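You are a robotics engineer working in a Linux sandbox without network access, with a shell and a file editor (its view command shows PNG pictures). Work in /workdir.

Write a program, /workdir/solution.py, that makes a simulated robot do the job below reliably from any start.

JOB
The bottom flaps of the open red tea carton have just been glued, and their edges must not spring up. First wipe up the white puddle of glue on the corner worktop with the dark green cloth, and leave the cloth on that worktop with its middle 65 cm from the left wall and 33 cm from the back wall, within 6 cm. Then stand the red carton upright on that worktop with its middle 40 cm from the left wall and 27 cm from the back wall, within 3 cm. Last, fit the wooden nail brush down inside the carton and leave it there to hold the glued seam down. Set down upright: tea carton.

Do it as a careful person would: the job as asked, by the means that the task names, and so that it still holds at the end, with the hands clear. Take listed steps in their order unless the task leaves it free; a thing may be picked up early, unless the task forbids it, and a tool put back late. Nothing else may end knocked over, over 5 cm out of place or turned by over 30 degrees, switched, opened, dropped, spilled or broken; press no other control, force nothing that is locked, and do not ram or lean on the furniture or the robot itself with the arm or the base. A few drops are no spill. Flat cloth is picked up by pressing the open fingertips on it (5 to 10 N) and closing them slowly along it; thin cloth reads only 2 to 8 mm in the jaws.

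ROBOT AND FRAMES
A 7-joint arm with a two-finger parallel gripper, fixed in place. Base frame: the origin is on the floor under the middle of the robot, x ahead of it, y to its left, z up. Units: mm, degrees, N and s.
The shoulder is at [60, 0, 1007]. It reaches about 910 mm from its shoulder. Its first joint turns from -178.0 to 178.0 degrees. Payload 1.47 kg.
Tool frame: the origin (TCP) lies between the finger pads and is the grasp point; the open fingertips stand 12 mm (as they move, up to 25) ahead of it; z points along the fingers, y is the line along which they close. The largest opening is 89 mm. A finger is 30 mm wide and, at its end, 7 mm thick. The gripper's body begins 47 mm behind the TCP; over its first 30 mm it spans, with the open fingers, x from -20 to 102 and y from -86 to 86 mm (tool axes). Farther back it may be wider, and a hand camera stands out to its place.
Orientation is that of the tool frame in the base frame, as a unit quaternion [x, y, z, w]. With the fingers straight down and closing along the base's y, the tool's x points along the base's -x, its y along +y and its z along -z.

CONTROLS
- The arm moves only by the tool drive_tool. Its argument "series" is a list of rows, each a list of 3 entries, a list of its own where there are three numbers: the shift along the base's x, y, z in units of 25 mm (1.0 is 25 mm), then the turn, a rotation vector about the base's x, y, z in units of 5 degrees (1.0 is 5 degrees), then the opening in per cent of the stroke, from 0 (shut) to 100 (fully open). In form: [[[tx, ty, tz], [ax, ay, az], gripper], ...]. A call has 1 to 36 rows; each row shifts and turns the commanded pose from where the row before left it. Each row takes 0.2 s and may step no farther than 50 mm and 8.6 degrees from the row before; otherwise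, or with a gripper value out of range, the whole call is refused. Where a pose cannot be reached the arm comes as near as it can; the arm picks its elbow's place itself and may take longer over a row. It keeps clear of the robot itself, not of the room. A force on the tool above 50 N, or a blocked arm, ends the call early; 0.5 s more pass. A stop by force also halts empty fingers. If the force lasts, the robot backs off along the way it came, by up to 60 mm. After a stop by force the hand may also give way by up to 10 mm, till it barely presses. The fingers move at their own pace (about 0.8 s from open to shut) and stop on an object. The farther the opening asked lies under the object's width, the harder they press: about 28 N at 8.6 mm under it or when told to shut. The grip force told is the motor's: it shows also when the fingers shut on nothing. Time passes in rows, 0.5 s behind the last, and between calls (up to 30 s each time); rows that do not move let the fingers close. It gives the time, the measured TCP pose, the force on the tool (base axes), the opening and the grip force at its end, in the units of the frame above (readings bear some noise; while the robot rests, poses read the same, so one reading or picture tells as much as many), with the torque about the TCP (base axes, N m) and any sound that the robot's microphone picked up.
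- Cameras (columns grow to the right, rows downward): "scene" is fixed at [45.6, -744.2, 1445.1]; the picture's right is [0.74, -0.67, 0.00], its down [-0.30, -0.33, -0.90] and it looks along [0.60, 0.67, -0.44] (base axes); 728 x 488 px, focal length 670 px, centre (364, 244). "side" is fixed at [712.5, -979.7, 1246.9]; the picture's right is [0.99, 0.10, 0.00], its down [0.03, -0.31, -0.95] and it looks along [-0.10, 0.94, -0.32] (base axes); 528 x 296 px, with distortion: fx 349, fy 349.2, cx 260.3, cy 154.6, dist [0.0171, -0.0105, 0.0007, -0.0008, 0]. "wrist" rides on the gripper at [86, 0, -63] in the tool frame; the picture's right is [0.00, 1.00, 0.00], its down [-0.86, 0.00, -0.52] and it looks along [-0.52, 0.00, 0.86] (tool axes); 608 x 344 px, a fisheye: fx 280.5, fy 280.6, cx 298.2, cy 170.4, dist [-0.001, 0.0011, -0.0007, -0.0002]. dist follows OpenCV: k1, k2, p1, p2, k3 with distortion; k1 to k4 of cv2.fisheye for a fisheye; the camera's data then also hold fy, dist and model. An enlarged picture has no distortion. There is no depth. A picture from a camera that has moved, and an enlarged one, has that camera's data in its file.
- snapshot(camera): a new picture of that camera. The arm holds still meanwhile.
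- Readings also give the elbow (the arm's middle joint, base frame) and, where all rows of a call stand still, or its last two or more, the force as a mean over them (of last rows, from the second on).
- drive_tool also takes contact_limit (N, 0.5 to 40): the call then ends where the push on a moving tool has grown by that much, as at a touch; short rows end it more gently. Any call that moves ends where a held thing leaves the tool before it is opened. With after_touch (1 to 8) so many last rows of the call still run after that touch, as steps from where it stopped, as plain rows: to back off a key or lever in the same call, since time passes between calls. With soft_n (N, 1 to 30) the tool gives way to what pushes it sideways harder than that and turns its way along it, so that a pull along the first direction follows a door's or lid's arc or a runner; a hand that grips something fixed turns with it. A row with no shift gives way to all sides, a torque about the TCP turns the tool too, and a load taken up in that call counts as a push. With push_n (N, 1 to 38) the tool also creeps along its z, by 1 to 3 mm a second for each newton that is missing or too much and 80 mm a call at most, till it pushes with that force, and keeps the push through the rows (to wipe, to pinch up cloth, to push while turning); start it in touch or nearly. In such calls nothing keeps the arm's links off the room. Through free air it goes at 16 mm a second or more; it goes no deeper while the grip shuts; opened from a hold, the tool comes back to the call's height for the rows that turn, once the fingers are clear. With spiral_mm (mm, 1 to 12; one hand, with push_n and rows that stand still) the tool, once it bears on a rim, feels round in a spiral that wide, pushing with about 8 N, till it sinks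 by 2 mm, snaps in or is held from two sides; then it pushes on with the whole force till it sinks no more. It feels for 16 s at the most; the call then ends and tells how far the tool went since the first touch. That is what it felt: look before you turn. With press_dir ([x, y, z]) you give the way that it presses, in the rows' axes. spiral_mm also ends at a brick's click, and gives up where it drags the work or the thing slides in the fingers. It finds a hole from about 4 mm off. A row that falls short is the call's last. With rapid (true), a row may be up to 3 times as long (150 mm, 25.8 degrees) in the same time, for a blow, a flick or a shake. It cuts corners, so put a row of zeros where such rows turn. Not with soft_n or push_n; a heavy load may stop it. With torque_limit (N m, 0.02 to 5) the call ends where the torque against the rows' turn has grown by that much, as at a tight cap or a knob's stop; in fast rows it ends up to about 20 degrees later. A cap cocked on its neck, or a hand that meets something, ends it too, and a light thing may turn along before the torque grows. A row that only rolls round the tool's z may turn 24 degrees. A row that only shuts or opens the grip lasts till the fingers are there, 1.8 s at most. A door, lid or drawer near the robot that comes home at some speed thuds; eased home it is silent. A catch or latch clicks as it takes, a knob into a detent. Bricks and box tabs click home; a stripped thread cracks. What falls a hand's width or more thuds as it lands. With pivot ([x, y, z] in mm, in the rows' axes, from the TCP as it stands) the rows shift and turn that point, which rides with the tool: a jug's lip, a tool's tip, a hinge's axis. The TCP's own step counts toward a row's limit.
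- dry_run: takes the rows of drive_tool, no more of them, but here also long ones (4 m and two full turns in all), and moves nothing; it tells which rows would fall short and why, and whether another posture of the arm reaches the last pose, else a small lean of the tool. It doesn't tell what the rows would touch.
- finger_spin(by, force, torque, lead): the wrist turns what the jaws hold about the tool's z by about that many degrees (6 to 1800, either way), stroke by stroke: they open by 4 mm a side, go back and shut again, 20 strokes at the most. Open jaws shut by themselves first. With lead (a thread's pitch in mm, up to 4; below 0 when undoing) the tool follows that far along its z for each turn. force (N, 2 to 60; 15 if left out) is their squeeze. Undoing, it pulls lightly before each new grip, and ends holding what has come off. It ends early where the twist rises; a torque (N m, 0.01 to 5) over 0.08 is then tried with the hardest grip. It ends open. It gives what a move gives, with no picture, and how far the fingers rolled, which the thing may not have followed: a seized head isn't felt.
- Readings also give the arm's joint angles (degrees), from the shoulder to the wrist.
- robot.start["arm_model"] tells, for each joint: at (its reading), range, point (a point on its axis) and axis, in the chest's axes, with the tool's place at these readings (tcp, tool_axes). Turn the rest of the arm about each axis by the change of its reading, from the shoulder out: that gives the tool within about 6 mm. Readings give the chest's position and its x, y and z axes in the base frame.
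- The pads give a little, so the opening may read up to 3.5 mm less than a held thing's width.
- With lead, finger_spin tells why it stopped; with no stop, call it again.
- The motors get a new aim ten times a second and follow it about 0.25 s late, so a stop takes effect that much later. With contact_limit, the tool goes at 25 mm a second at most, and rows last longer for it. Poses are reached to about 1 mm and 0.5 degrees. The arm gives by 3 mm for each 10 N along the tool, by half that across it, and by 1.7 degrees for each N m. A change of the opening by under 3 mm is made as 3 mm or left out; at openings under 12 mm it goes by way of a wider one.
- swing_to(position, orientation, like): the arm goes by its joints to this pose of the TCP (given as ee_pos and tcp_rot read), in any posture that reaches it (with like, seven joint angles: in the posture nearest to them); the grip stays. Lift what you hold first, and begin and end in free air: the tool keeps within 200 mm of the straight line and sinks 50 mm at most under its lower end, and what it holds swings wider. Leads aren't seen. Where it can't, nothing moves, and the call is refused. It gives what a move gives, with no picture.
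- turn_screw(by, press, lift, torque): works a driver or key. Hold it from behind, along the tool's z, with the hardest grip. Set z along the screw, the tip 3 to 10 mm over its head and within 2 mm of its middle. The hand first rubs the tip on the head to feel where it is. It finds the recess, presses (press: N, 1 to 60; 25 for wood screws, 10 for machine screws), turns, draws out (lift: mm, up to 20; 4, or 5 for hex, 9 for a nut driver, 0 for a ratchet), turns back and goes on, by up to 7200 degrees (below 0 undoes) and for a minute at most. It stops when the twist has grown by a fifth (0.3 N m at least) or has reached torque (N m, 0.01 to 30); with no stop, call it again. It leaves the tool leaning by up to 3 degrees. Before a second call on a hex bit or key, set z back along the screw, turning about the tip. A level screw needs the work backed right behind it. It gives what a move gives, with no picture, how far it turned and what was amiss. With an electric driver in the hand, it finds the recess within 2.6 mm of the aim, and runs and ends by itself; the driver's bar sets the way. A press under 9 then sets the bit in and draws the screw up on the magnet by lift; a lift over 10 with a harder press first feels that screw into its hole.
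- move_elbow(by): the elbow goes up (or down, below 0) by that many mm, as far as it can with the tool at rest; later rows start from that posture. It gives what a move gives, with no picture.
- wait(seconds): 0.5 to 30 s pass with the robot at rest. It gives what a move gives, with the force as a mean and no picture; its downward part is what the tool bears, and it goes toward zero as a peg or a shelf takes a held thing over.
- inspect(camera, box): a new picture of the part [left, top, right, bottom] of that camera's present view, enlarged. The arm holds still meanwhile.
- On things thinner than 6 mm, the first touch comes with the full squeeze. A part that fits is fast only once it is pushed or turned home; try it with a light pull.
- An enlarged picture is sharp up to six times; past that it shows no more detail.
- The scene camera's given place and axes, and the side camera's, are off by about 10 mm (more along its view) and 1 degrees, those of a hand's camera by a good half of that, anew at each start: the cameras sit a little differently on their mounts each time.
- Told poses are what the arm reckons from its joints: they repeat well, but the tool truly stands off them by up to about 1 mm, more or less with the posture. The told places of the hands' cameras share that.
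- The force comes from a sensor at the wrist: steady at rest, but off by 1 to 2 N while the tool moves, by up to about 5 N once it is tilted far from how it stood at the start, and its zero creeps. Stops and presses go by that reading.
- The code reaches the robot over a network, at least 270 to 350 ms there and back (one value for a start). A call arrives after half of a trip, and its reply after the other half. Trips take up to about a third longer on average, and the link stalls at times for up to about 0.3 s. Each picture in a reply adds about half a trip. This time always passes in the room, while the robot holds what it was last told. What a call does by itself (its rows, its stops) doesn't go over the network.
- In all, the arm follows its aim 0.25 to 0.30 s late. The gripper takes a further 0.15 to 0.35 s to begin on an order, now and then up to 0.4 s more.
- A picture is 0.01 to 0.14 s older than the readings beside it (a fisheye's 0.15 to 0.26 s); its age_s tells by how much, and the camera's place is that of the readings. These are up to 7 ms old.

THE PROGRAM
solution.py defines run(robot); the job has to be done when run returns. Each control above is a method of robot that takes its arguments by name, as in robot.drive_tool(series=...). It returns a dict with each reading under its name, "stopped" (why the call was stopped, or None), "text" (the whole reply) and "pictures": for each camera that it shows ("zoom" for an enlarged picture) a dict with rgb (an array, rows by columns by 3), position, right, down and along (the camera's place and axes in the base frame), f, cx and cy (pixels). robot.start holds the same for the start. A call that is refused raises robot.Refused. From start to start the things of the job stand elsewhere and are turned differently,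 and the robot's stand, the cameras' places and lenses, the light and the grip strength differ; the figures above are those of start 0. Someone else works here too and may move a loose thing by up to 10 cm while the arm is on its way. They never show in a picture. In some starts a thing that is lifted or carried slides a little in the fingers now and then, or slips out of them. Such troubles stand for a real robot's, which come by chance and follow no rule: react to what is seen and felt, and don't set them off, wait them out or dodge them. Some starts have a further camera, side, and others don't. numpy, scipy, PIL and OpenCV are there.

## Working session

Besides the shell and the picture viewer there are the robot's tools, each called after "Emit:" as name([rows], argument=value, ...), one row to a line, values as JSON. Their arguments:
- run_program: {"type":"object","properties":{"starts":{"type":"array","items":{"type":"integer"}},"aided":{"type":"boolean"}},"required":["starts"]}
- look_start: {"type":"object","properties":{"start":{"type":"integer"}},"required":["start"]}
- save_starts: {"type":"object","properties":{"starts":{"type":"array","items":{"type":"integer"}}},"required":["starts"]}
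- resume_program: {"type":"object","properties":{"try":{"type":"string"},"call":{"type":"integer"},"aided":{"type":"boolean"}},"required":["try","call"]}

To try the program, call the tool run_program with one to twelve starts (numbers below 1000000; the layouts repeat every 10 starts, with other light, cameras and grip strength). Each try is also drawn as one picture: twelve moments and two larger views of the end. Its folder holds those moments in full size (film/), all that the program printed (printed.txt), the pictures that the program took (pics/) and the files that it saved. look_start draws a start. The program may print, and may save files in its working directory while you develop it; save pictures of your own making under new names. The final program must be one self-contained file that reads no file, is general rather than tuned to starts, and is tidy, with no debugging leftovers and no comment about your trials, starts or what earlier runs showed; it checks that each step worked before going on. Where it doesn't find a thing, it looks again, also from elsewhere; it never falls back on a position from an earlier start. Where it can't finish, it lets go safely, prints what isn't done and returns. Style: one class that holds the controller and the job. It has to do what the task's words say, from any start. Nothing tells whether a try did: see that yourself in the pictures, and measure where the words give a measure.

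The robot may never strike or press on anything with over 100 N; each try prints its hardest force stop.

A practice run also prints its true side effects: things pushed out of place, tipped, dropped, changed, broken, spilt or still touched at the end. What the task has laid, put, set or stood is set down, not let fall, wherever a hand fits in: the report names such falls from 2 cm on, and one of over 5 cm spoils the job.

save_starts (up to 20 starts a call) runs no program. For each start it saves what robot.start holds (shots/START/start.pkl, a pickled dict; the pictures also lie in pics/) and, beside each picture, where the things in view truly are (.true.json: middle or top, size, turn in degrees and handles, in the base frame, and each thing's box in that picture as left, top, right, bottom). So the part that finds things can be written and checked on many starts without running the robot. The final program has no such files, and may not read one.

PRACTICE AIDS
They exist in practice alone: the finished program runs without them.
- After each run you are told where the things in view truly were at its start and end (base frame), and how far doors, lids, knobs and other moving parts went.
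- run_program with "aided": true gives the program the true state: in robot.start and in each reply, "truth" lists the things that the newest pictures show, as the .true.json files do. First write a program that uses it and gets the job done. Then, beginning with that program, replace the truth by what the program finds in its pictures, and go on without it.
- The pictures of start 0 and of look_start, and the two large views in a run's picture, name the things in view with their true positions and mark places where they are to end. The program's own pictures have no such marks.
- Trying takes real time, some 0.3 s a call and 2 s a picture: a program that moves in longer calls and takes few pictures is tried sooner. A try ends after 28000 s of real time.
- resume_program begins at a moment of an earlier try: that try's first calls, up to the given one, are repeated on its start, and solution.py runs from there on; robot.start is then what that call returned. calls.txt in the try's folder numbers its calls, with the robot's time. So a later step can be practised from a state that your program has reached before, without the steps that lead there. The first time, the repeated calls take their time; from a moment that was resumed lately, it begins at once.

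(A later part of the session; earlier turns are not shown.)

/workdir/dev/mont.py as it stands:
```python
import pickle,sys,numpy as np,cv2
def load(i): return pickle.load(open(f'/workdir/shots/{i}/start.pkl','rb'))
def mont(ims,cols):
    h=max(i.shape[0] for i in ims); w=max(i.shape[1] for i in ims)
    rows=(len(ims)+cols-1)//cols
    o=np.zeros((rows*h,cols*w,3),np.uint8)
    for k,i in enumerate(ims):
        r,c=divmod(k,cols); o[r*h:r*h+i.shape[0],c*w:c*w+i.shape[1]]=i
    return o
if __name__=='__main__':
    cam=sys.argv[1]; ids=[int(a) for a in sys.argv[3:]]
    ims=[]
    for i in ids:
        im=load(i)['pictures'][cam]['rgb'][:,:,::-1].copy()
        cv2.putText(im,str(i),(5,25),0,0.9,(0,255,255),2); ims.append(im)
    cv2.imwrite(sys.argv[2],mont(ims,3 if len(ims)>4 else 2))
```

View /workdir/view/s0.png

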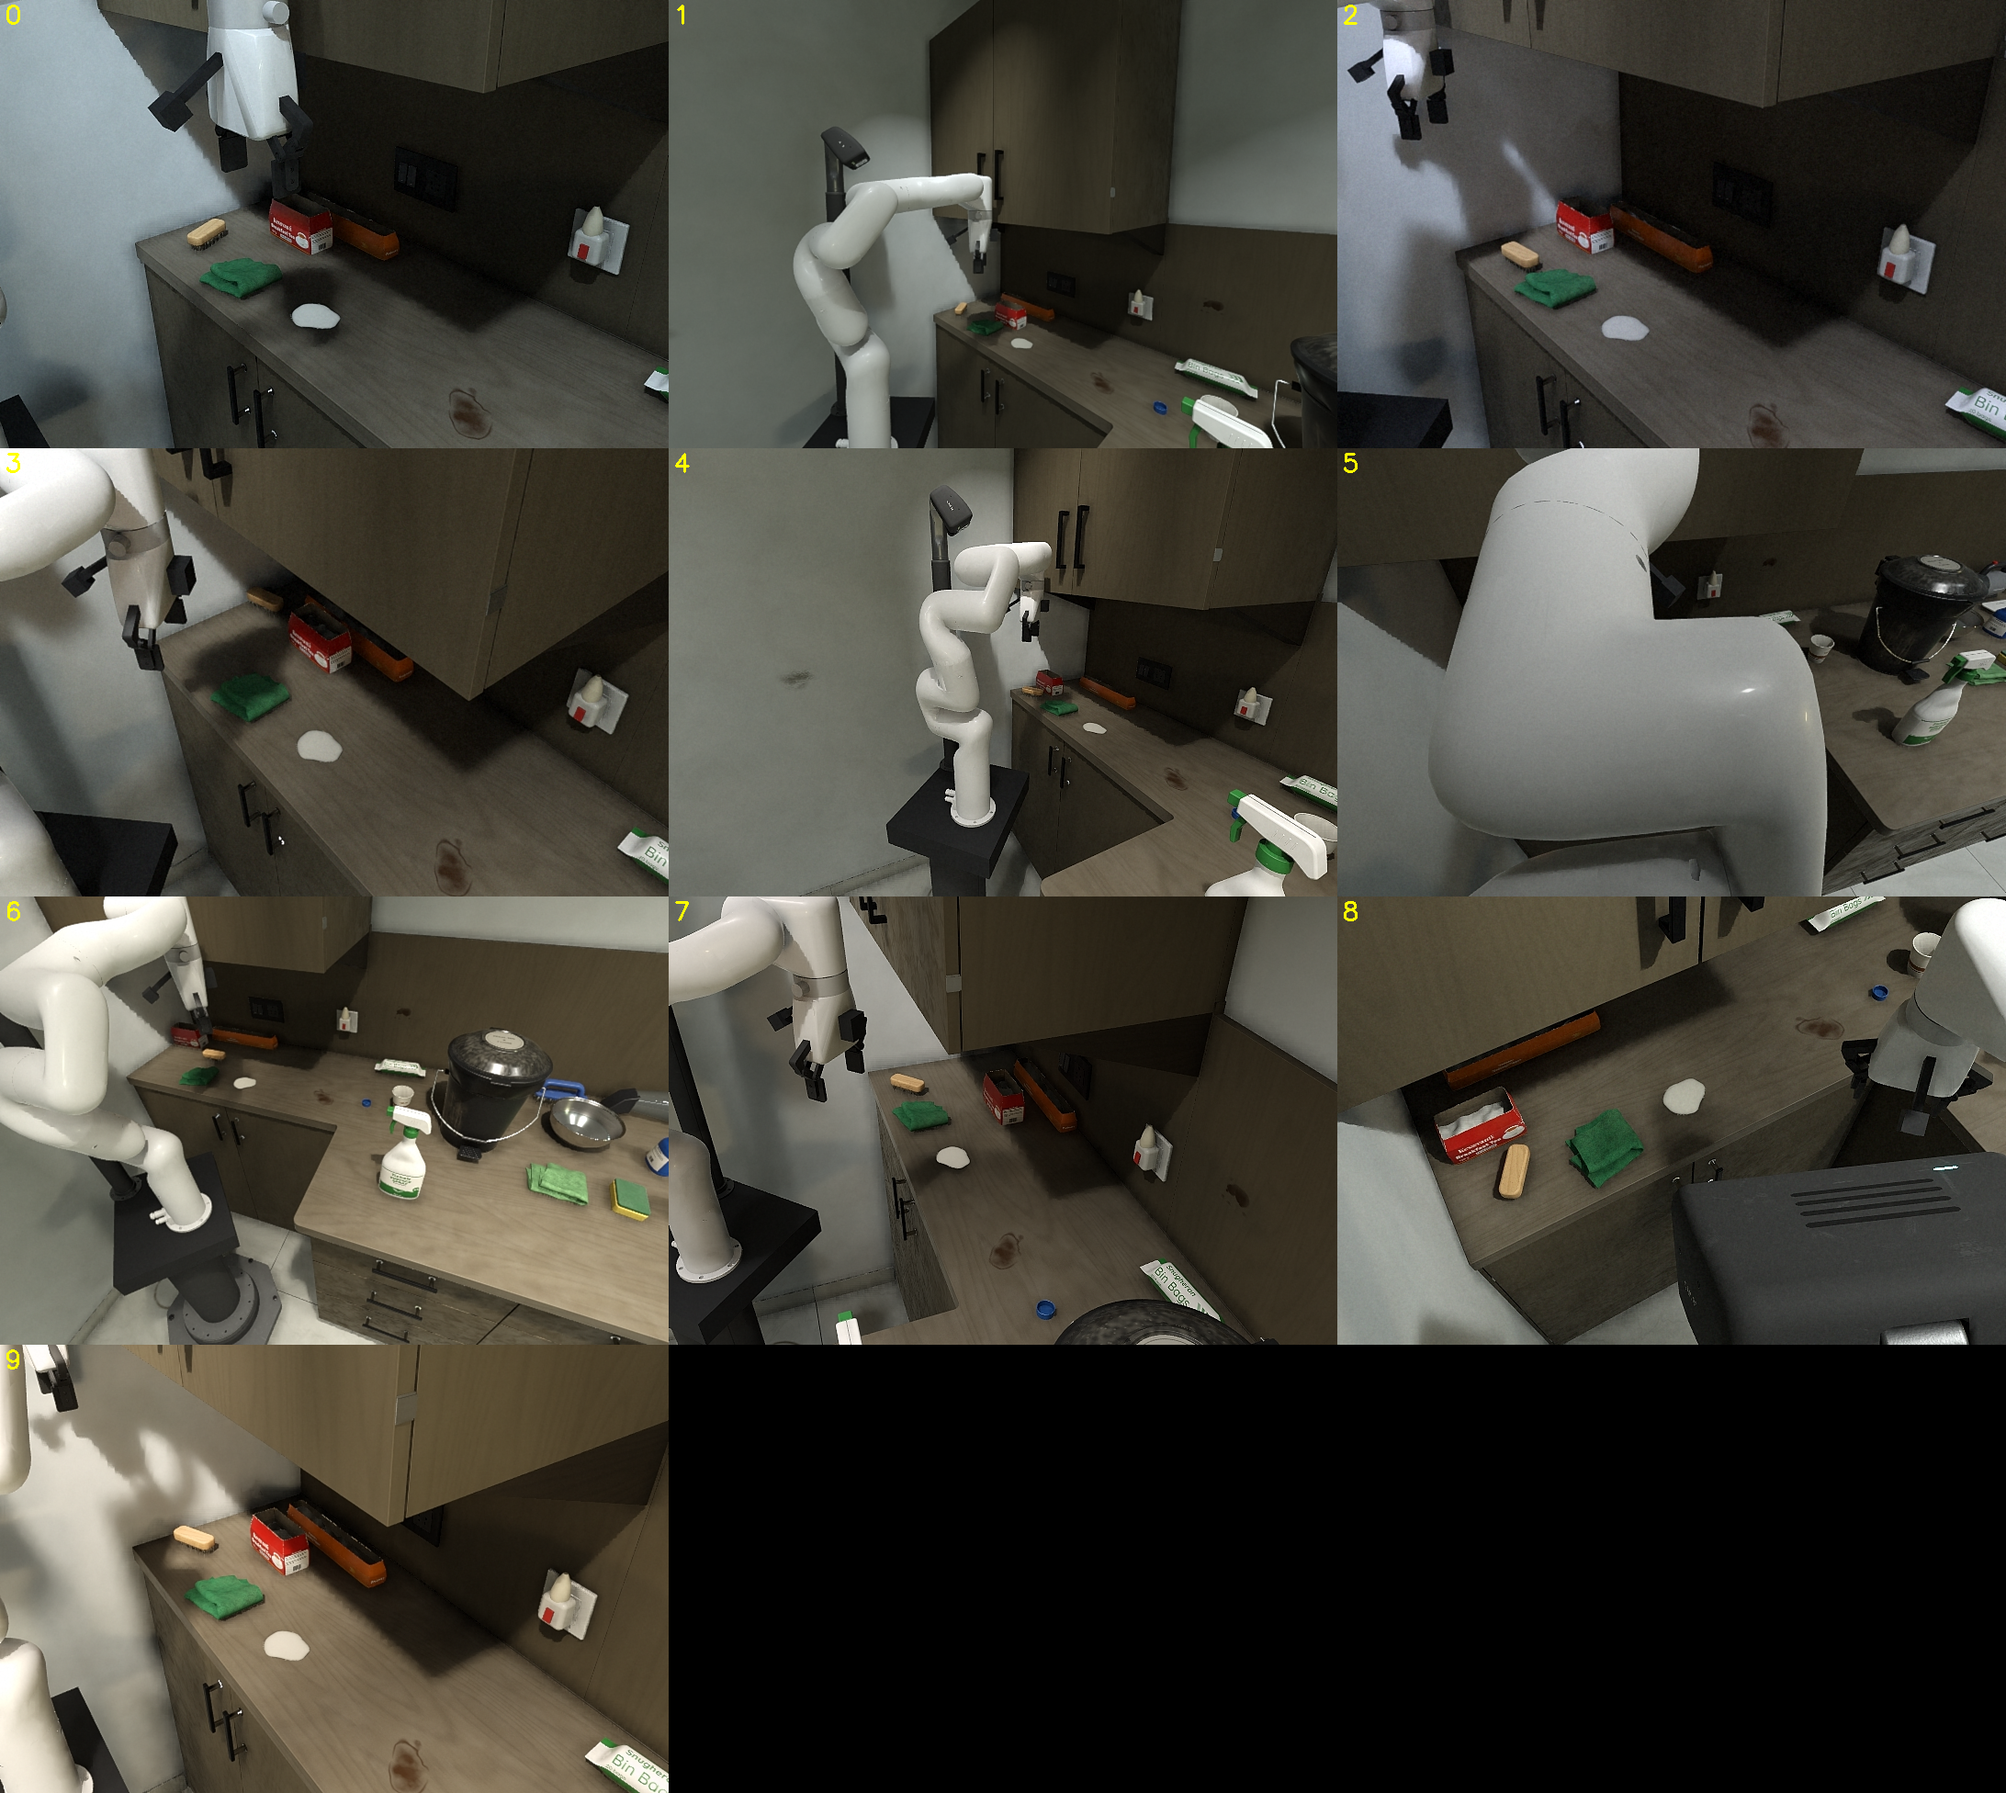

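View /workdir/view/w0.png

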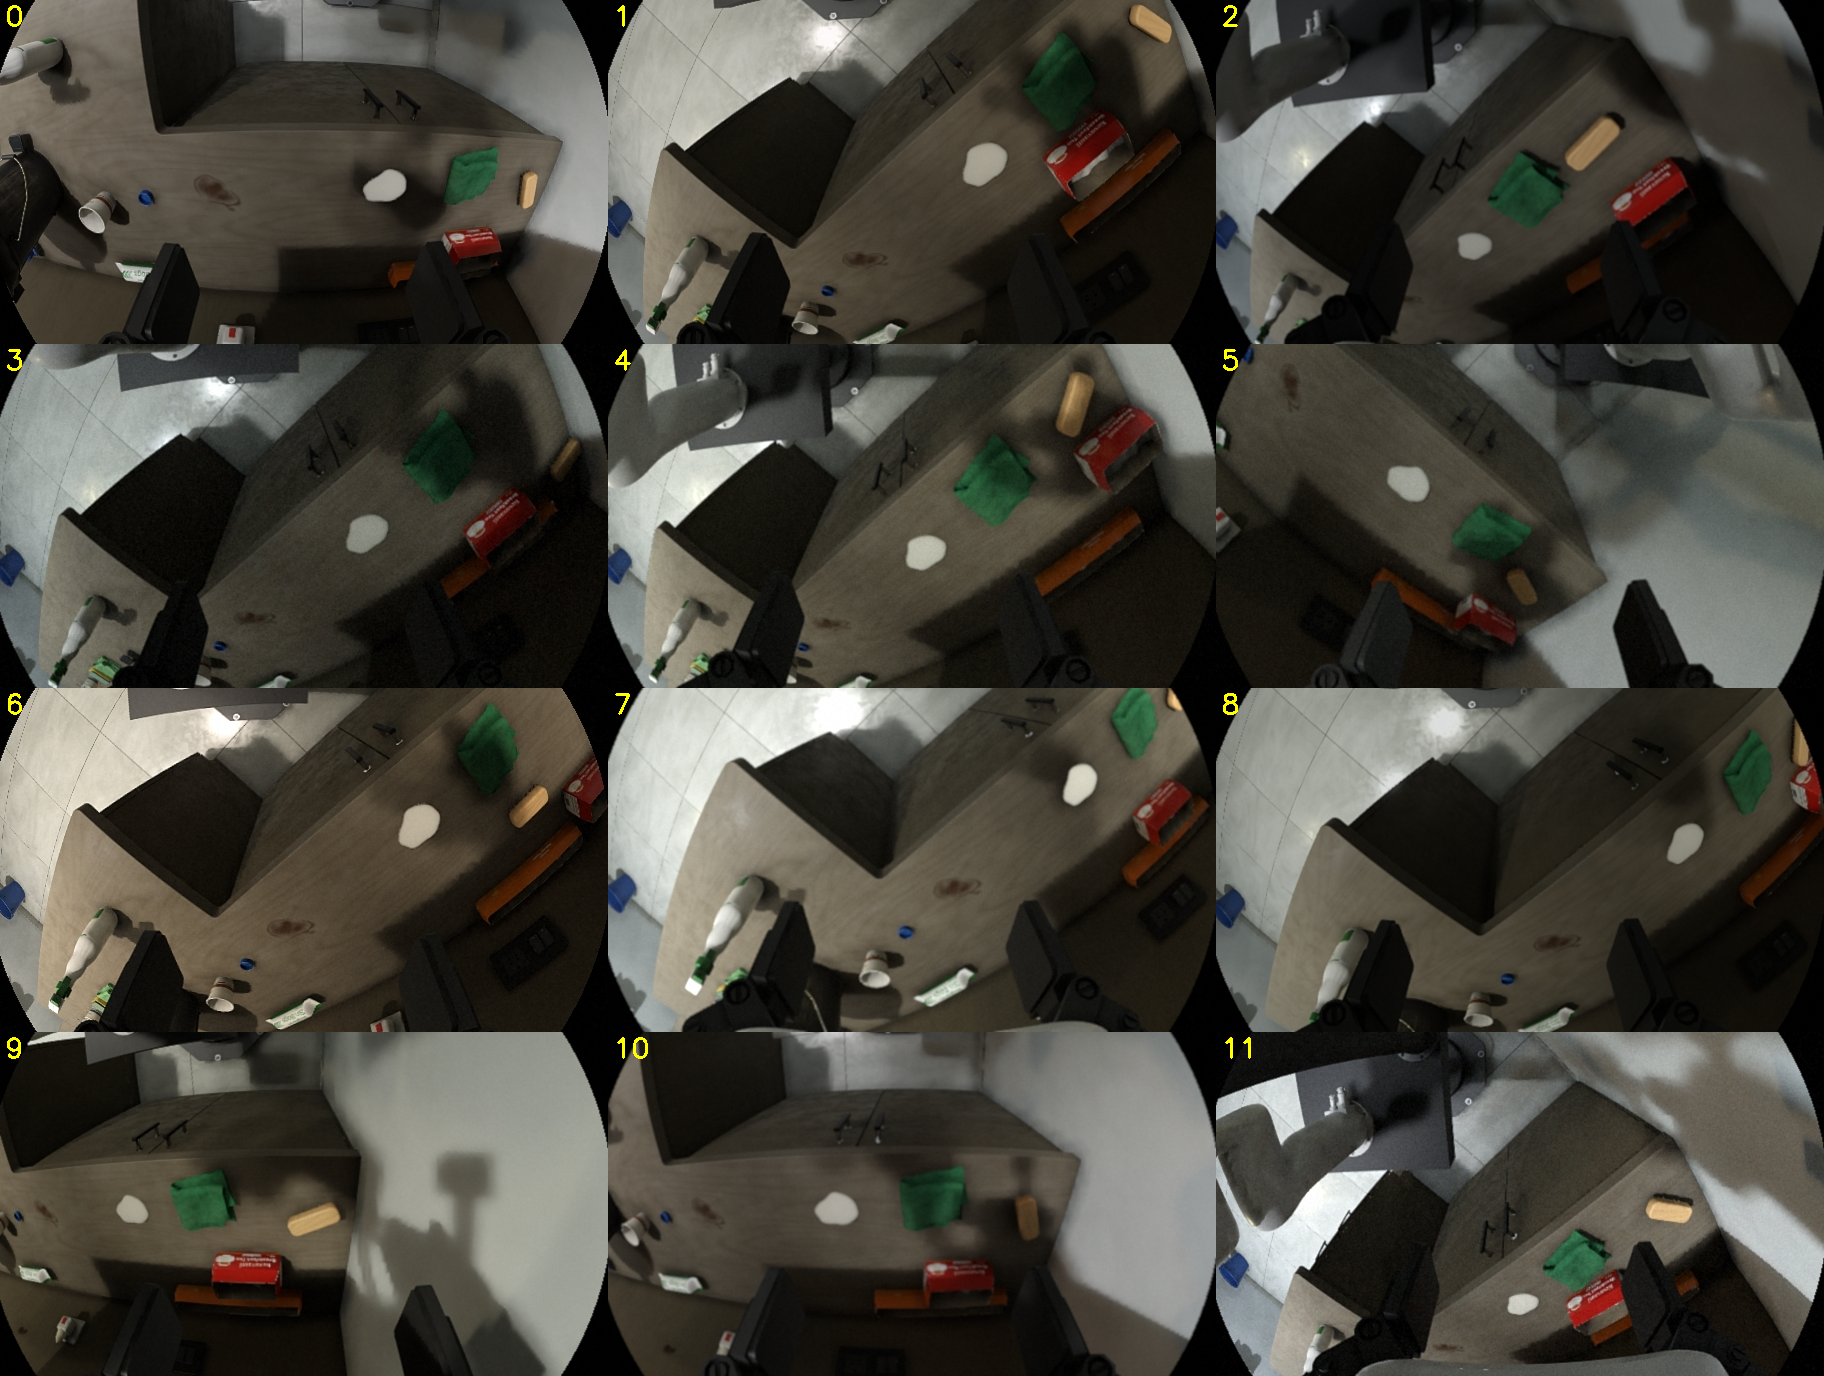

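```bash
cd /workdir; cat > dev/room.py <<'E'
import pickle,json,numpy as np,glob
def truth(i):
    T={}
    for f in glob.glob(f'/workdir/shots/{i}/pics/*.true.json'):
        for t in json.load(open(f))['things']: T[t['name']]=t
    return T
def frame(T):
    w=T['corner worktop']; a=np.radians(w['yaw'])
    U=np.array([np.cos(a),np.sin(a),0]); # away from left wall
    V=np.array([np.sin(a),-np.cos(a),0]) # away from back wall
    O=np.array(w['top'])-430*U-230*V
    return O,U,V
if __name__=='__main__':
  for i in range(20):
    s=pickle.load(open(f'/workdir/shots/{i}/start.pkl','rb')); T=truth(i); O,U,V=frame(T)
    r=lambda p:np.round([(np.array(p)-O)@U,(np.array(p)-O)@V,p[2]-850]).astype(int).tolist()
    y=T['corner worktop']['yaw']
    print(i,'yaw',y,'sh',r([60,0,1007]),'tcp',r(s['ee_pos']),'cloth',r(T['dark green cloth']['centre']),'box',r(T['tea box']['centre']),T['tea box']['yaw']-y,'brush',r(T['nail brush']['centre']),(T['nail brush']['yaw']-y)%180,'cam',r(s['pictures']['scene']['position']),'side',r(s['pictures']['side']['position']) if 'side' in s['pictures'] else None,[k for k in T if k not in('dark green cloth','tea box','nail brush','corner worktop')])
    print('     ',s['joint angles'], s['chest position'])
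E
python3 dev/room.py; python3 dev/mont.py side view/d0.png 0 1 2 3 4 5 6 7 8 9 10 11
```

```text
0 yaw -90.0 sh [395, 845, 157] tcp [618, 524, 358] cloth [282, 353, 13] box [219, 170, 39] 0.0 brush [99, 322, 17] 111.0 cam [1139, 859, 595] side [1375, 193, 397] []
      [-40.0, -10.7, 4.4, 88.1, 0.9, 102.5, 144.6] [-0.0, 0.1, 1007.0]
1 yaw -45.0 sh [438, 863, 157] tcp [447, 517, 330] cloth [283, 353, 13] box [306, 236, 39] 0.0 brush [76, 333, 17] 126.0 cam [1127, 1072, 552] side [1400, 751, 994] []
      [43.4, -21.2, 0.1, 102.7, 0.0, 98.5, -136.6] [0.0, 0.1, 1007.0]
2 yaw -45.0 sh [388, 813, 157] tcp [165, 507, 321] cloth [282, 352, 13] box [124, 194, 39] 0.0 brush [142, 357, 17] 6.0 cam [1173, 820, 585] side [1781, 1230, 767] []
      [80.0, -16.0, 0.9, 99.7, 0.2, 96.3, -99.2] [0.1, -0.1, 1007.0]
3 yaw -45.0 sh [437, 813, 157] tcp [407, 535, 324] cloth [282, 353, 13] box [248, 166, 39] 0.0 brush [45, 165, 17] 14.0 cam [1051, 736, 829] side [1533, 1055, 1306] []
      [50.6, -33.6, 0.4, 112.7, 0.2, 100.9, -129.1] [0.0, 0.0, 1006.9]
4 yaw -45.0 sh [537, 813, 157] tcp [315, 517, 325] cloth [282, 352, 13] box [77, 275, 39] 0.0 brush [108, 379, 17] 35.0 cam [1225, 1026, 550] side [1314, 560, 510] []
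      [81.2, -17.1, 0.5, 100.0, 0.1, 97.1, -98.3] [0.0, -0.0, 1007.0]
5 yaw -135.0 sh [352, 813, 157] tcp [398, 535, 380] cloth [282, 353, 13] box [126, 172, 39] 0.0 brush [146, 308, 17] 158.0 cam [370, 955, 653] side [1301, 653, 478] []
      [-51.5, -28.1, -1.7, 98.8, -0.8, 109.4, 126.7] [0.1, -0.2, 1007.1]
6 yaw -45.0 sh [537, 813, 157] tcp [533, 537, 349] cloth [282, 352, 13] box [74, 133, 39] 0.0 brush [256, 217, 17] 1.0 cam [1107, 1149, 704] side [1178, 687, 697] []
      [45.2, -32.1, 0.4, 107.2, 0.2, 104.9, -134.4] [-0.0, -0.1, 1006.9]
7 yaw -45.0 sh [488, 862, 157] tcp [665, 568, 364] cloth [282, 352, 13] box [306, 148, 39] 0.0 brush [134, 354, 17] 42.0 cam [1543, 617, 854] side [1907, 1074, 670] ['spray bottle trigger']
      [92.3, -36.3, -44.4, 92.7, -26.7, 112.6, -136.9] [0.1, -0.0, 1007.0]
8 yaw -45.0 sh [488, 862, 157] tcp [594, 620, 313] cloth [282, 352, 13] box [103, 226, 39] 0.0 brush [123, 329, 17] 56.0 cam [143, 848, 982] side [1150, 728, 732] []
      [65.0, -43.1, -23.1, 116.1, -16.1, 104.0, -136.4] [0.3, 0.1, 1007.1]
9 yaw -90.0 sh [445, 745, 157] tcp [110, 526, 386] cloth [282, 353, 13] box [209, 192, 39] 0.0 brush [76, 324, 17] 24.0 cam [1153, 715, 716] side [1711, 1022, 1112] []
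      [57.3, -5.9, -0.3, 78.1, -0.2, 107.8, -123.0] [0.1, 0.2, 1007.0]
10 yaw -90.0 sh [395, 845, 157] tcp [326, 520, 371] cloth [282, 353, 13] box [219, 170, 39] 0.0 brush [99, 322, 17] 111.0 cam [1462, 1125, 399] side [1364, 691, 1064] []
      [106.1, -46.9, -43.1, 90.8, -35.9, 121.5, -127.2] [-0.0, -0.1, 1007.2]
11 yaw -45.0 sh [438, 863, 157] tcp [157, 640, 328] cloth [283, 353, 13] box [306, 236, 39] 0.0 brush [76, 333, 17] 126.0 cam [945, 752, 933] side [1516, 955, 672] []
      [96.1, -19.0, 0.4, 101.1, 0.1, 97.9, -83.5] [0.1, 0.1, 1007.0]
12 yaw -45.0 sh [388, 813, 157] tcp [146, 518, 356] cloth [282, 352, 13] box [124, 194, 39] 0.0 brush [142, 357, 17] 6.0 cam [1204, 628, 708] side [1833, 1237, 604] []
      [83.9, -12.8, 0.3, 90.5, 0.2, 102.1, -95.6] [0.1, -0.1, 1006.9]
13 yaw -45.0 sh [437, 813, 157] tcp [200, 516, 305] cloth [282, 353, 13] box [248, 166, 39] 0.0 brush [45, 165, 17] 14.0 cam [1165, 896, 476] side [1719, 1324, 750] []
      [83.0, -16.5, 0.5, 102.8, 0.2, 93.6, -96.6] [-0.1, 0.1, 1006.9]
14 yaw -45.0 sh [537, 813, 157] tcp [626, 563, 368] cloth [282, 353, 13] box [77, 275, 39] 0.0 brush [108, 379, 17] 35.0 cam [1232, 1022, 704] side [1338, 439, 512] []
      [65.0, -36.1, -20.5, 103.0, -12.7, 111.0, -136.3] [0.1, -0.0, 1006.9]
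15 yaw -135.0 sh [352, 813, 157] tcp [577, 495, 320] cloth [282, 353, 13] box [126, 172, 39] 0.0 brush [146, 308, 17] 158.0 cam [360, 952, 656] side [1306, 696, 393] ['mug']
      [-78.2, -13.9, -1.8, 98.0, -0.5, 96.0, 100.0] [-0.0, -0.1, 1007.0]
16 yaw -45.0 sh [537, 813, 157] tcp [327, 533, 337] cloth [282, 352, 13] box [74, 133, 39] 0.0 brush [256, 217, 17] 1.0 cam [1227, 1025, 706] side [1318, 470, 559] []
      [80.6, -20.0, 0.9, 100.5, 0.3, 99.5, -98.4] [0.0, 0.0, 1006.9]
17 yaw -45.0 sh [488, 862, 157] tcp [569, 609, 378] cloth [282, 352, 13] box [306, 148, 39] 0.0 brush [134, 354, 17] 42.0 cam [1246, 932, 1052] side [1233, 829, 428] []
      [63.4, -34.2, -19.0, 100.5, -11.3, 111.8, -136.7] [0.1, -0.1, 1006.9]
18 yaw -45.0 sh [488, 862, 157] tcp [264, 506, 342] cloth [282, 352, 13] box [103, 226, 39] 0.0 brush [123, 329, 17] 56.0 cam [1077, 963, 706] side [1337, 306, 551] []
      [76.3, -6.1, 0.9, 86.2, 0.1, 100.0, -103.0] [-0.0, -0.0, 1007.0]
19 yaw -90.0 sh [445, 745, 157] tcp [530, 496, 308] cloth [282, 353, 13] box [209, 192, 39] 0.0 brush [76, 324, 17] 24.0 cam [1238, 758, 515] side [2275, 1328, 916] []
      [-92.0, -55.4, 32.4, 115.3, 28.6, 112.7, 119.7] [0.0, 0.1, 1007.0]
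```

View /workdir/view/d0.png

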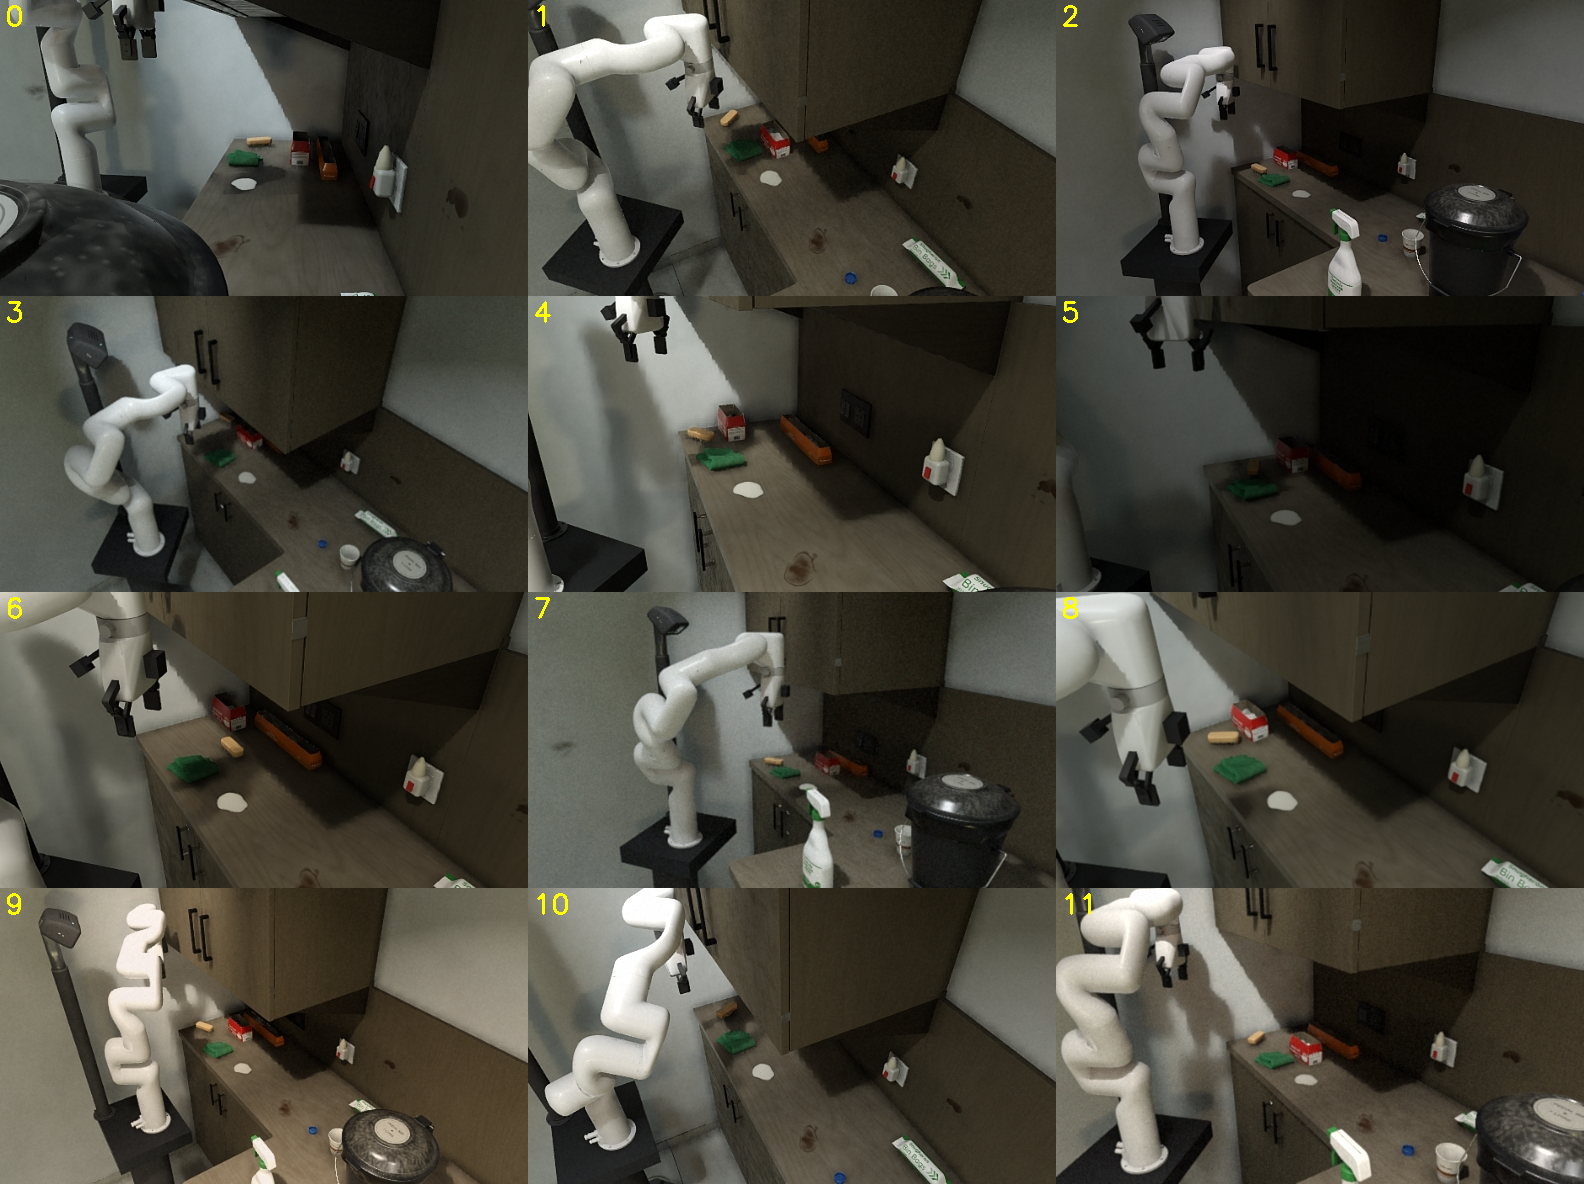

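```bash
cd /workdir; cat > dev/cam.py <<'E'
import numpy as np,cv2,pickle,sys
sys.path.insert(0,'/workdir/dev')
from room import *
from mont import load,mont
def R_(p): return np.array([p['right'],p['down'],p['along']],float)
def project(p,X):
    X=np.asarray(X,float); c=(X-np.array(p['position']))@R_(p).T
    f=p['f']; fy=p.get('fy',f); m=p.get('model')
    if m=='fisheye':
        r=np.hypot(c[...,0],c[...,1])+1e-9; th=np.arctan2(r,c[...,2]); k=p['dist']; t2=th*th
        d=th*(1+t2*(k[0]+t2*(k[1]+t2*(k[2]+t2*k[3]))))/r
        x,y=c[...,0]*d,c[...,1]*d
    else:
        z=np.maximum(c[...,2],1e-3); x,y=c[...,0]/z,c[...,1]/z
        if m=='radial':
            k1,k2,p1,p2,k3=p['dist']; r2=np.minimum(x*x+y*y,2); s=1+r2*(k1+r2*(k2+r2*k3))
            x,y=x*s+2*p1*x*y+p2*(r2+2*x*x),y*s+p1*(r2+2*y*y)+2*p2*x*y
    return np.stack([f*x+p['cx'],fy*y+p['cy']],-1)
def ray(p,px):
    px=np.asarray(px,float); f=p['f']; fy=p.get('fy',f)
    x=(px[...,0]-p['cx'])/f; y=(px[...,1]-p['cy'])/fy
    if p.get('model')=='fisheye':
        d=np.hypot(x,y)+1e-9; th=d.copy(); k=p['dist']
        for _ in range(4):
            t2=th*th; th=d/(1+t2*(k[0]+t2*(k[1]+t2*(k[2]+t2*k[3]))))
        c=np.stack([x/d*np.sin(th),y/d*np.sin(th),np.cos(th)],-1)
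    else:
        c=np.stack([x,y,np.ones_like(x)],-1); c/=np.linalg.norm(c,axis=-1,keepdims=True)
    return c@R_(p)
def roomcam(i,cam):
    # frame: x = v towards wall negative... returns camera in (u,v,h) (left-handed is harmless here)
    p=dict(load(i)['pictures'][cam]); O,U,V=frame(truth(i)); M=np.array([U,V,[0,0,1]])
    p['position']=M@(p['position']-O)
    for k in('right','down','along'): p[k]=M@p[k]
    return p
def tri(obs):
    A=np.zeros((3,3)); b=np.zeros(3)
    for p,px in obs:
        d=ray(p,px); P=np.eye(3)-np.outer(d,d); A+=P; b+=P@p['position']
    X=np.linalg.solve(A,b)
    return X,[np.round(project(p,X)-px,1).tolist() for p,px in obs]
def plane(p,px,z=0):
    d=ray(p,px); o=np.array(p['position']); return o+d*((z-o[2])/d[...,2])[...,None]
E
python3 - <<'E'
import sys; sys.path.insert(0,'dev')
from cam import *
k=2184/2036
def m(i,x,y): return (roomcam(i,'scene'),np.array([x*k-(i%3)*728,y*k-(i//3)*488]))
print('cab front right bottom',tri([m(0,497,94),m(1,1131,237),m(2,1796,108),m(3,478,711),m(4,1234,619),m(6,330,988),m(7,968,1068),m(9,400,1550)]))
print('worktop front left',tri([m(0,139,247),m(1,950,319),m(2,1479,255),m(3,163,654),m(4,1026,701),m(6,129,1096),m(7,884,1087),m(9,135,1571)]))
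print('puddle',tri([m(0,320,321),m(1,1037,348),m(2,1649,333),m(3,324,757),m(4,1111,739),m(6,247,1099),m(7,967,1175),m(8,1709,1113),m(9,291,1670)]))
print('inner corner',tri([m(1,1130,431),m(4,1190,829),m(6,341,1143),m(7,971,1327)]))
print('handle bottom',tri([m(1,1014,203),m(4,1098,577),m(3,218,484),m(2,1556,22)]))
for i,(x,y) in enumerate([(320,321),(1037,348),(1649,333),(324,757),(1111,739),(0,0),(247,1099),(967,1175),(1709,1113),(291,1670)]):
    if x: print(i,plane(*m(i,x,y)))
# top-down rectified
ims=[]
for i in range(12):
    p=roomcam(i,'wrist')
    uu,vv=np.meshgrid(np.arange(-100,1100,2.),np.arange(-50,700,2.))
    px=project(p,np.stack([uu,vv,0*uu],-1)).astype(np.float32)
    im=cv2.remap(p['rgb'][:,:,::-1].copy(),px[...,0],px[...,1],cv2.INTER_LINEAR)
    im=(255*(im/255.)**0.7).astype(np.uint8)
    cv2.rectangle(im,(50,25),(50+500,25+220),(0,255,255),1)
    ims.append(im)
cv2.imwrite('view/top.png',mont(ims,3))
E
```

```text
cab front right bottom (array([848.97016906, 439.86649849, 471.84056983]), [[-13.2, -2.9], [0.4, -5.2], [20.1, -16.9], [-5.7, 14.7], [-15.4, 9.3], [1.8, -4.5], [-0.2, 9.8], [16.0, -3.7]])
worktop front left (array([ 86.55220268, 459.77830876,  41.15614019]), [[-17.0, -2.0], [2.4, -4.1], [10.1, -9.4], [-24.5, 8.5], [0.5, 5.8], [2.2, -6.0], [5.3, 7.3], [8.2, 1.1]])
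puddle (array([467.39488989, 330.23884671,   7.80040805]), [[-17.5, -2.3], [0.7, -3.8], [11.2, -9.6], [-13.3, 1.1], [-3.3, 7.9], [-1.8, -1.1], [12.0, 2.4], [11.4, 0.8], [9.8, -1.9]])
inner corner (array([879.51263575, 464.28795681,  29.02880862]), [[1.4, -8.3], [-3.5, 7.4], [-0.2, -0.8], [-0.5, 1.2]])
handle bottom (array([495.71344204, 463.89837725, 535.62870372]), [[3.1, -0.9], [-5.7, 13.1], [-9.8, 15.8], [10.1, -42.5]])
0 [481.3530688  307.24229265   0.        ]
1 [472.83979038 339.57267      0.        ]
2 [468.11764624 351.78317478   0.        ]
3 [473.46740471 308.08595943   0.        ]
4 [417.14866839 272.65007924   0.        ]
6 [469.65694475 324.87173466   0.        ]
7 [441.33357429 349.02331122   0.        ]
8 [453.44762799 315.42954647   0.        ]
9 [455.05013166 341.15731303   0.        ]
```

View /workdir/view/top.png

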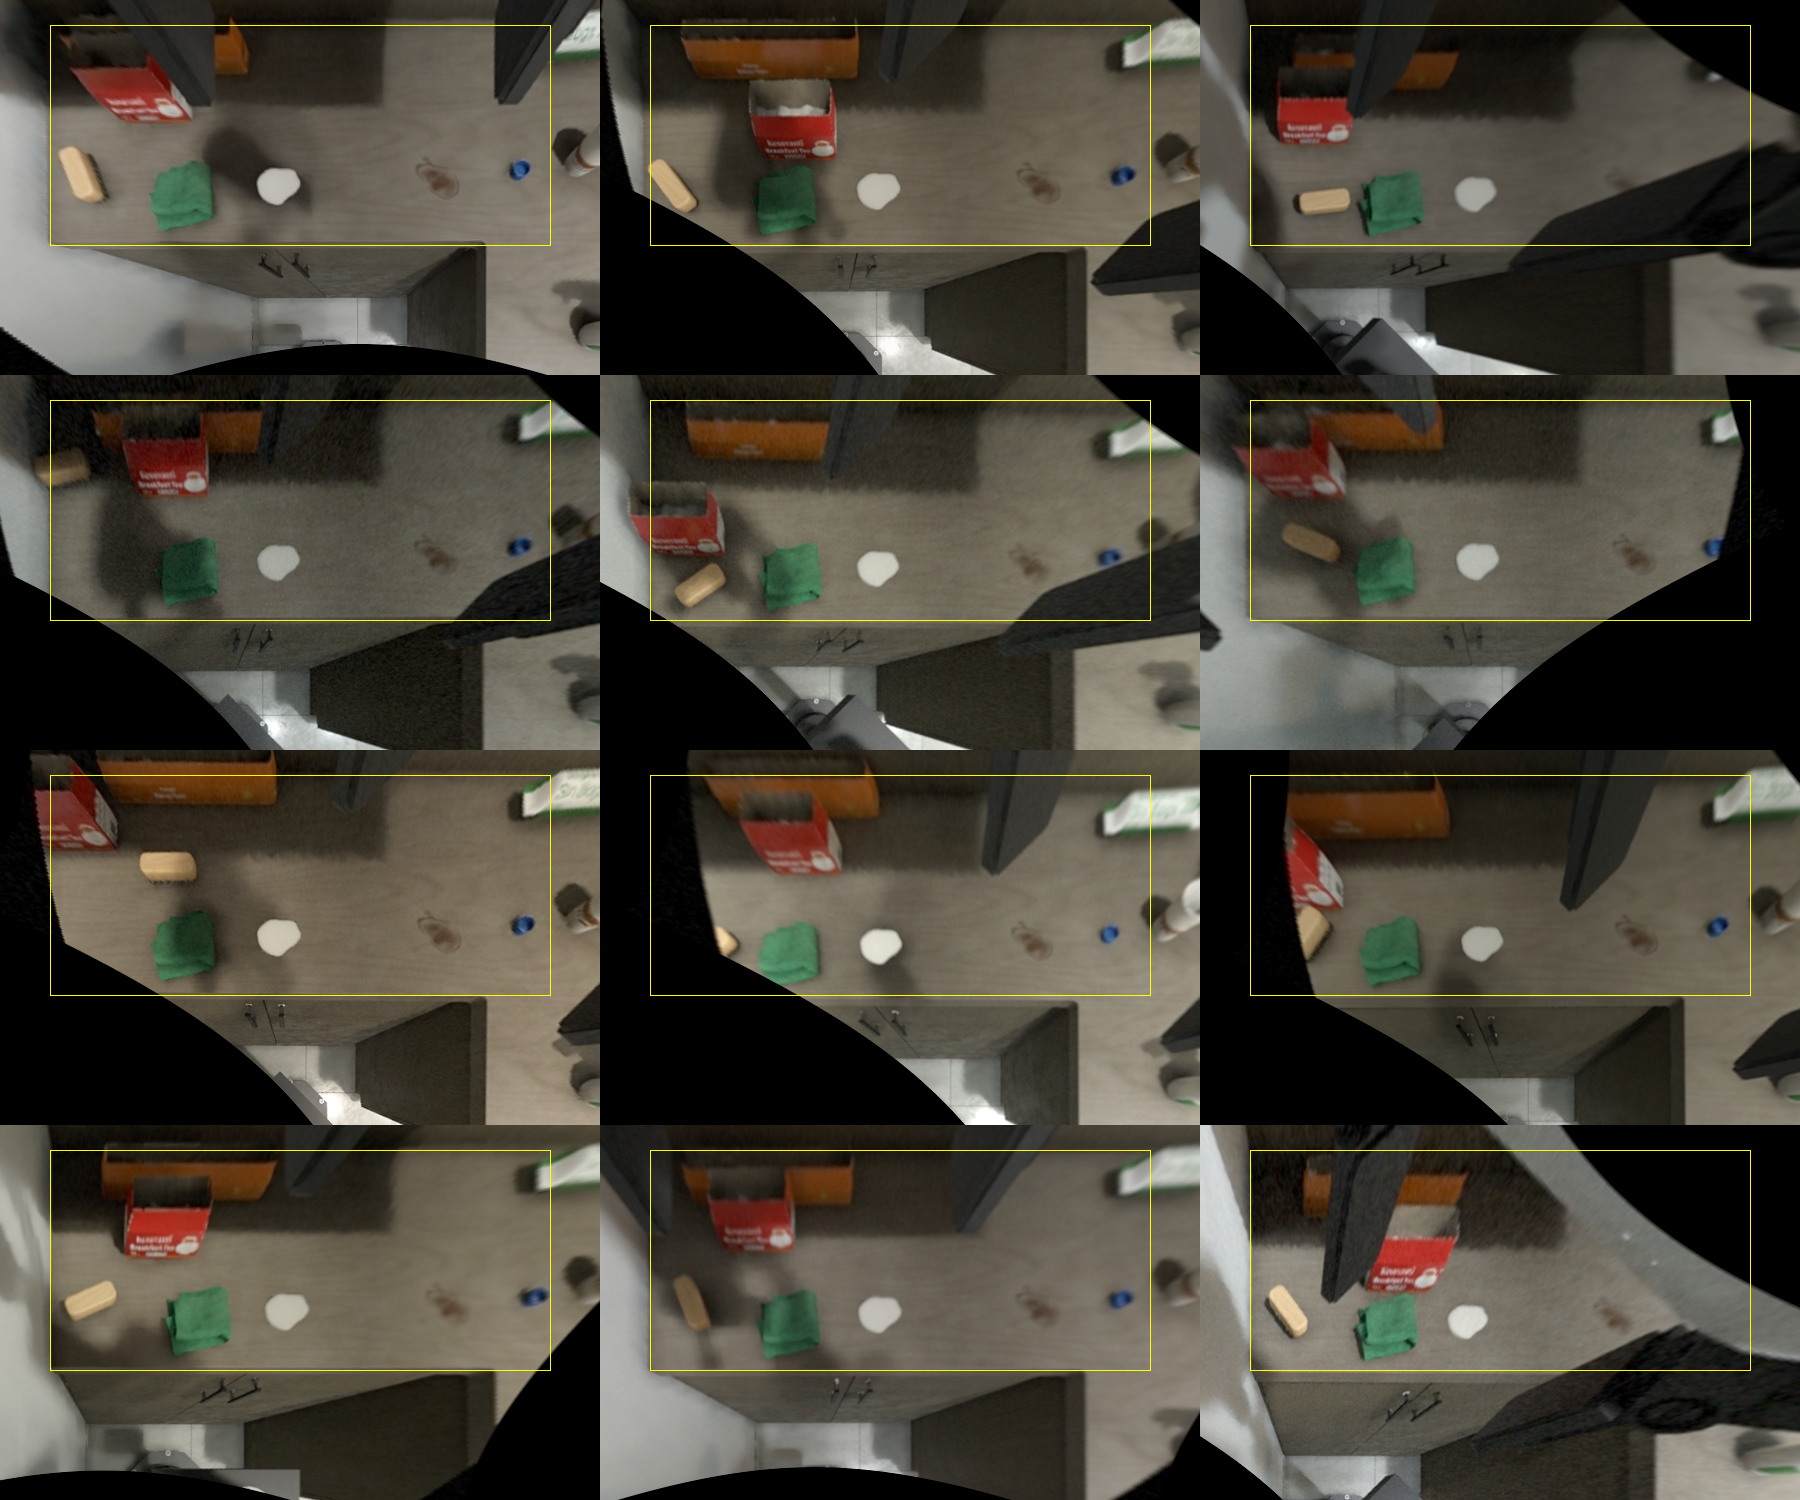

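```bash
cd /workdir; cat > dev/base.py <<'E'
import numpy as np, pickle
from scipy.spatial.transform import Rotation as Rot
class B:
    def __init__(s,robot):
        s.r=robot; s.last=robot.start; s.grip=100; s.log=[]
        s.T={}
        s.note(robot.start)
        w=s.T['corner worktop']; a=np.radians(w['yaw'])
        s.Q=Rot.from_euler('z',a).as_matrix()
        s.O=np.array(w['top'])-s.Q@np.array([430,-230,0.])
    def note(s,rep):
        t=rep.get('truth')
        if t:
            if isinstance(t,dict): t=t.get('things',t)
            for k in t: s.T[k['name']]=k
        if 'ee_pos' in rep: s.last=rep
        return rep
    def room(s,p): return s.Q.T@(np.array(p,float)-s.O)
    def pose(s): return s.room(s.last['ee_pos']), s.Q.T@Rot.from_quat(s.last['tcp_rot']).as_matrix()
    def ori(s,yaw,lean=0,leandir=-90):
        a=np.radians(yaw); R=np.array([[np.cos(a),np.sin(a),0],[np.sin(a),-np.cos(a),0],[0,0,-1]]).T
        b=np.radians(leandir); ax=np.cross([0,0,1],[np.cos(b),np.sin(b),0])
        return Rot.from_rotvec(ax*np.radians(lean)).as_matrix()@R
    def move(s,p=None,R=None,grip=None,step=30,hold=1,**kw):
        p0,R0=s.pose()
        p=p0 if p is None else np.array(p,float); R=R0 if R is None else R
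        if grip is not None: s.grip=grip
        d=s.Q@(p-p0); w=s.Q@Rot.from_matrix(R@R0.T).as_rotvec(degrees=True)
        n=int(max(1,np.ceil(np.linalg.norm(d)/step),np.ceil(np.linalg.norm(w)/8)))
        rows=[[(d/n/25).tolist(),(w/n/5).tolist(),s.grip]]*n+[[[0,0,0],[0,0,0],s.grip]]*hold
        for k in range(0,len(rows),36):
            rep=s.note(s.r.drive_tool(series=rows[k:k+36],**kw))
            if rep['stopped']: break
        q,Rq=s.pose()
        print('move',np.round(p),'->',np.round(q,1),'angerr %.1f'%np.degrees(Rot.from_matrix(R@Rq.T).magnitude()),'J',rep['joint angles'],'F',rep['force'],'w',rep['grip_width'],rep['stopped'],'t',rep['t'],flush=True)
        return rep
    def snap(s,cam,tag='',box=None):
        rep=s.r.snapshot(camera=cam) if box is None else s.r.inspect(camera=cam,box=box)
        s.note(rep)
        s.log.append(dict(tag=tag,rep={k:v for k,v in rep.items()},last={k:v for k,v in s.last.items() if k!='pictures'},T=dict(s.T),O=s.O,Q=s.Q))
        return rep
    def save(s): pickle.dump(s.log,open('log.pkl','wb'))
    def proj(s,p,X):
        c=np.array([p['right'],p['down'],p['along']])@(s.O+s.Q@np.array(X)-p['position'])
        return np.array([p['cx']+p['f']*c[0]/c[2],p['cy']+p['f']*c[1]/c[2]])
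E
cat dev/base.py > solution.py; cat >> solution.py <<'E'
def run(robot):
    print(robot.start.get('truth'))
    b=B(robot)
    p,R=b.pose(); print(p,R)
    rep=b.move([p[0],-540,250]); print(rep['text']); print(list(rep), list(rep.get('pictures',{})))
    b.move([430,-500,200],b.ori(-45))
    b.move([430,-480,200],b.ori(0))
    rep=b.snap('wrist','a'); print(rep['text']); print(list(rep))
    sc=robot.start['pictures']['scene']
    def zoom(tag,dz=60,h=110):
        c=b.proj(sc,b.pose()[0]+[0,0,dz]); b.snap('scene',tag,[int(c[0]-h),int(c[1]-h),int(c[0]+h),int(c[1]+h)])
    b.move([430,-430,100],b.ori(0))
    zoom('g_open'); b.snap('scene','full')
    b.move(grip=40,hold=6); zoom('g_40'); b.snap('wrist','g40')
    b.move(grip=0,hold=6); zoom('g_0'); b.snap('wrist','g0')
    b.move(None,b.ori(60),grip=40,hold=6); zoom('g_40b'); b.snap('scene','full2')
    b.move(None,b.ori(0),grip=100,hold=6)
    c=b.room(b.T['tea box']['centre'])
    b.move([c[0],-430,150],b.ori(0)); b.snap('wrist','b')
    b.move([c[0],-330,130],b.ori(0,30)); b.snap('wrist','c'); b.snap('scene','full3'); b.snap('side','s3')
    rep=robot.dry_run(series=[[[0,0,4],[0,0,0],100],[[20,0,0],[0,0,0],100]]); print(rep['text'],list(rep))
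    b.move([430,-560,200],b.ori(0,30))
    b.move([430,-560,250],b.ori(-45,0))
    b.move([430,-520,250],b.ori(-60,45)); b.snap('wrist','d')
    b.move([600,-520,250],b.ori(-60,45)); b.snap('wrist','e')
    b.move([250,-520,250],b.ori(-60,45)); b.snap('wrist','f')
    b.save()
E
```

```text
(no output)
```

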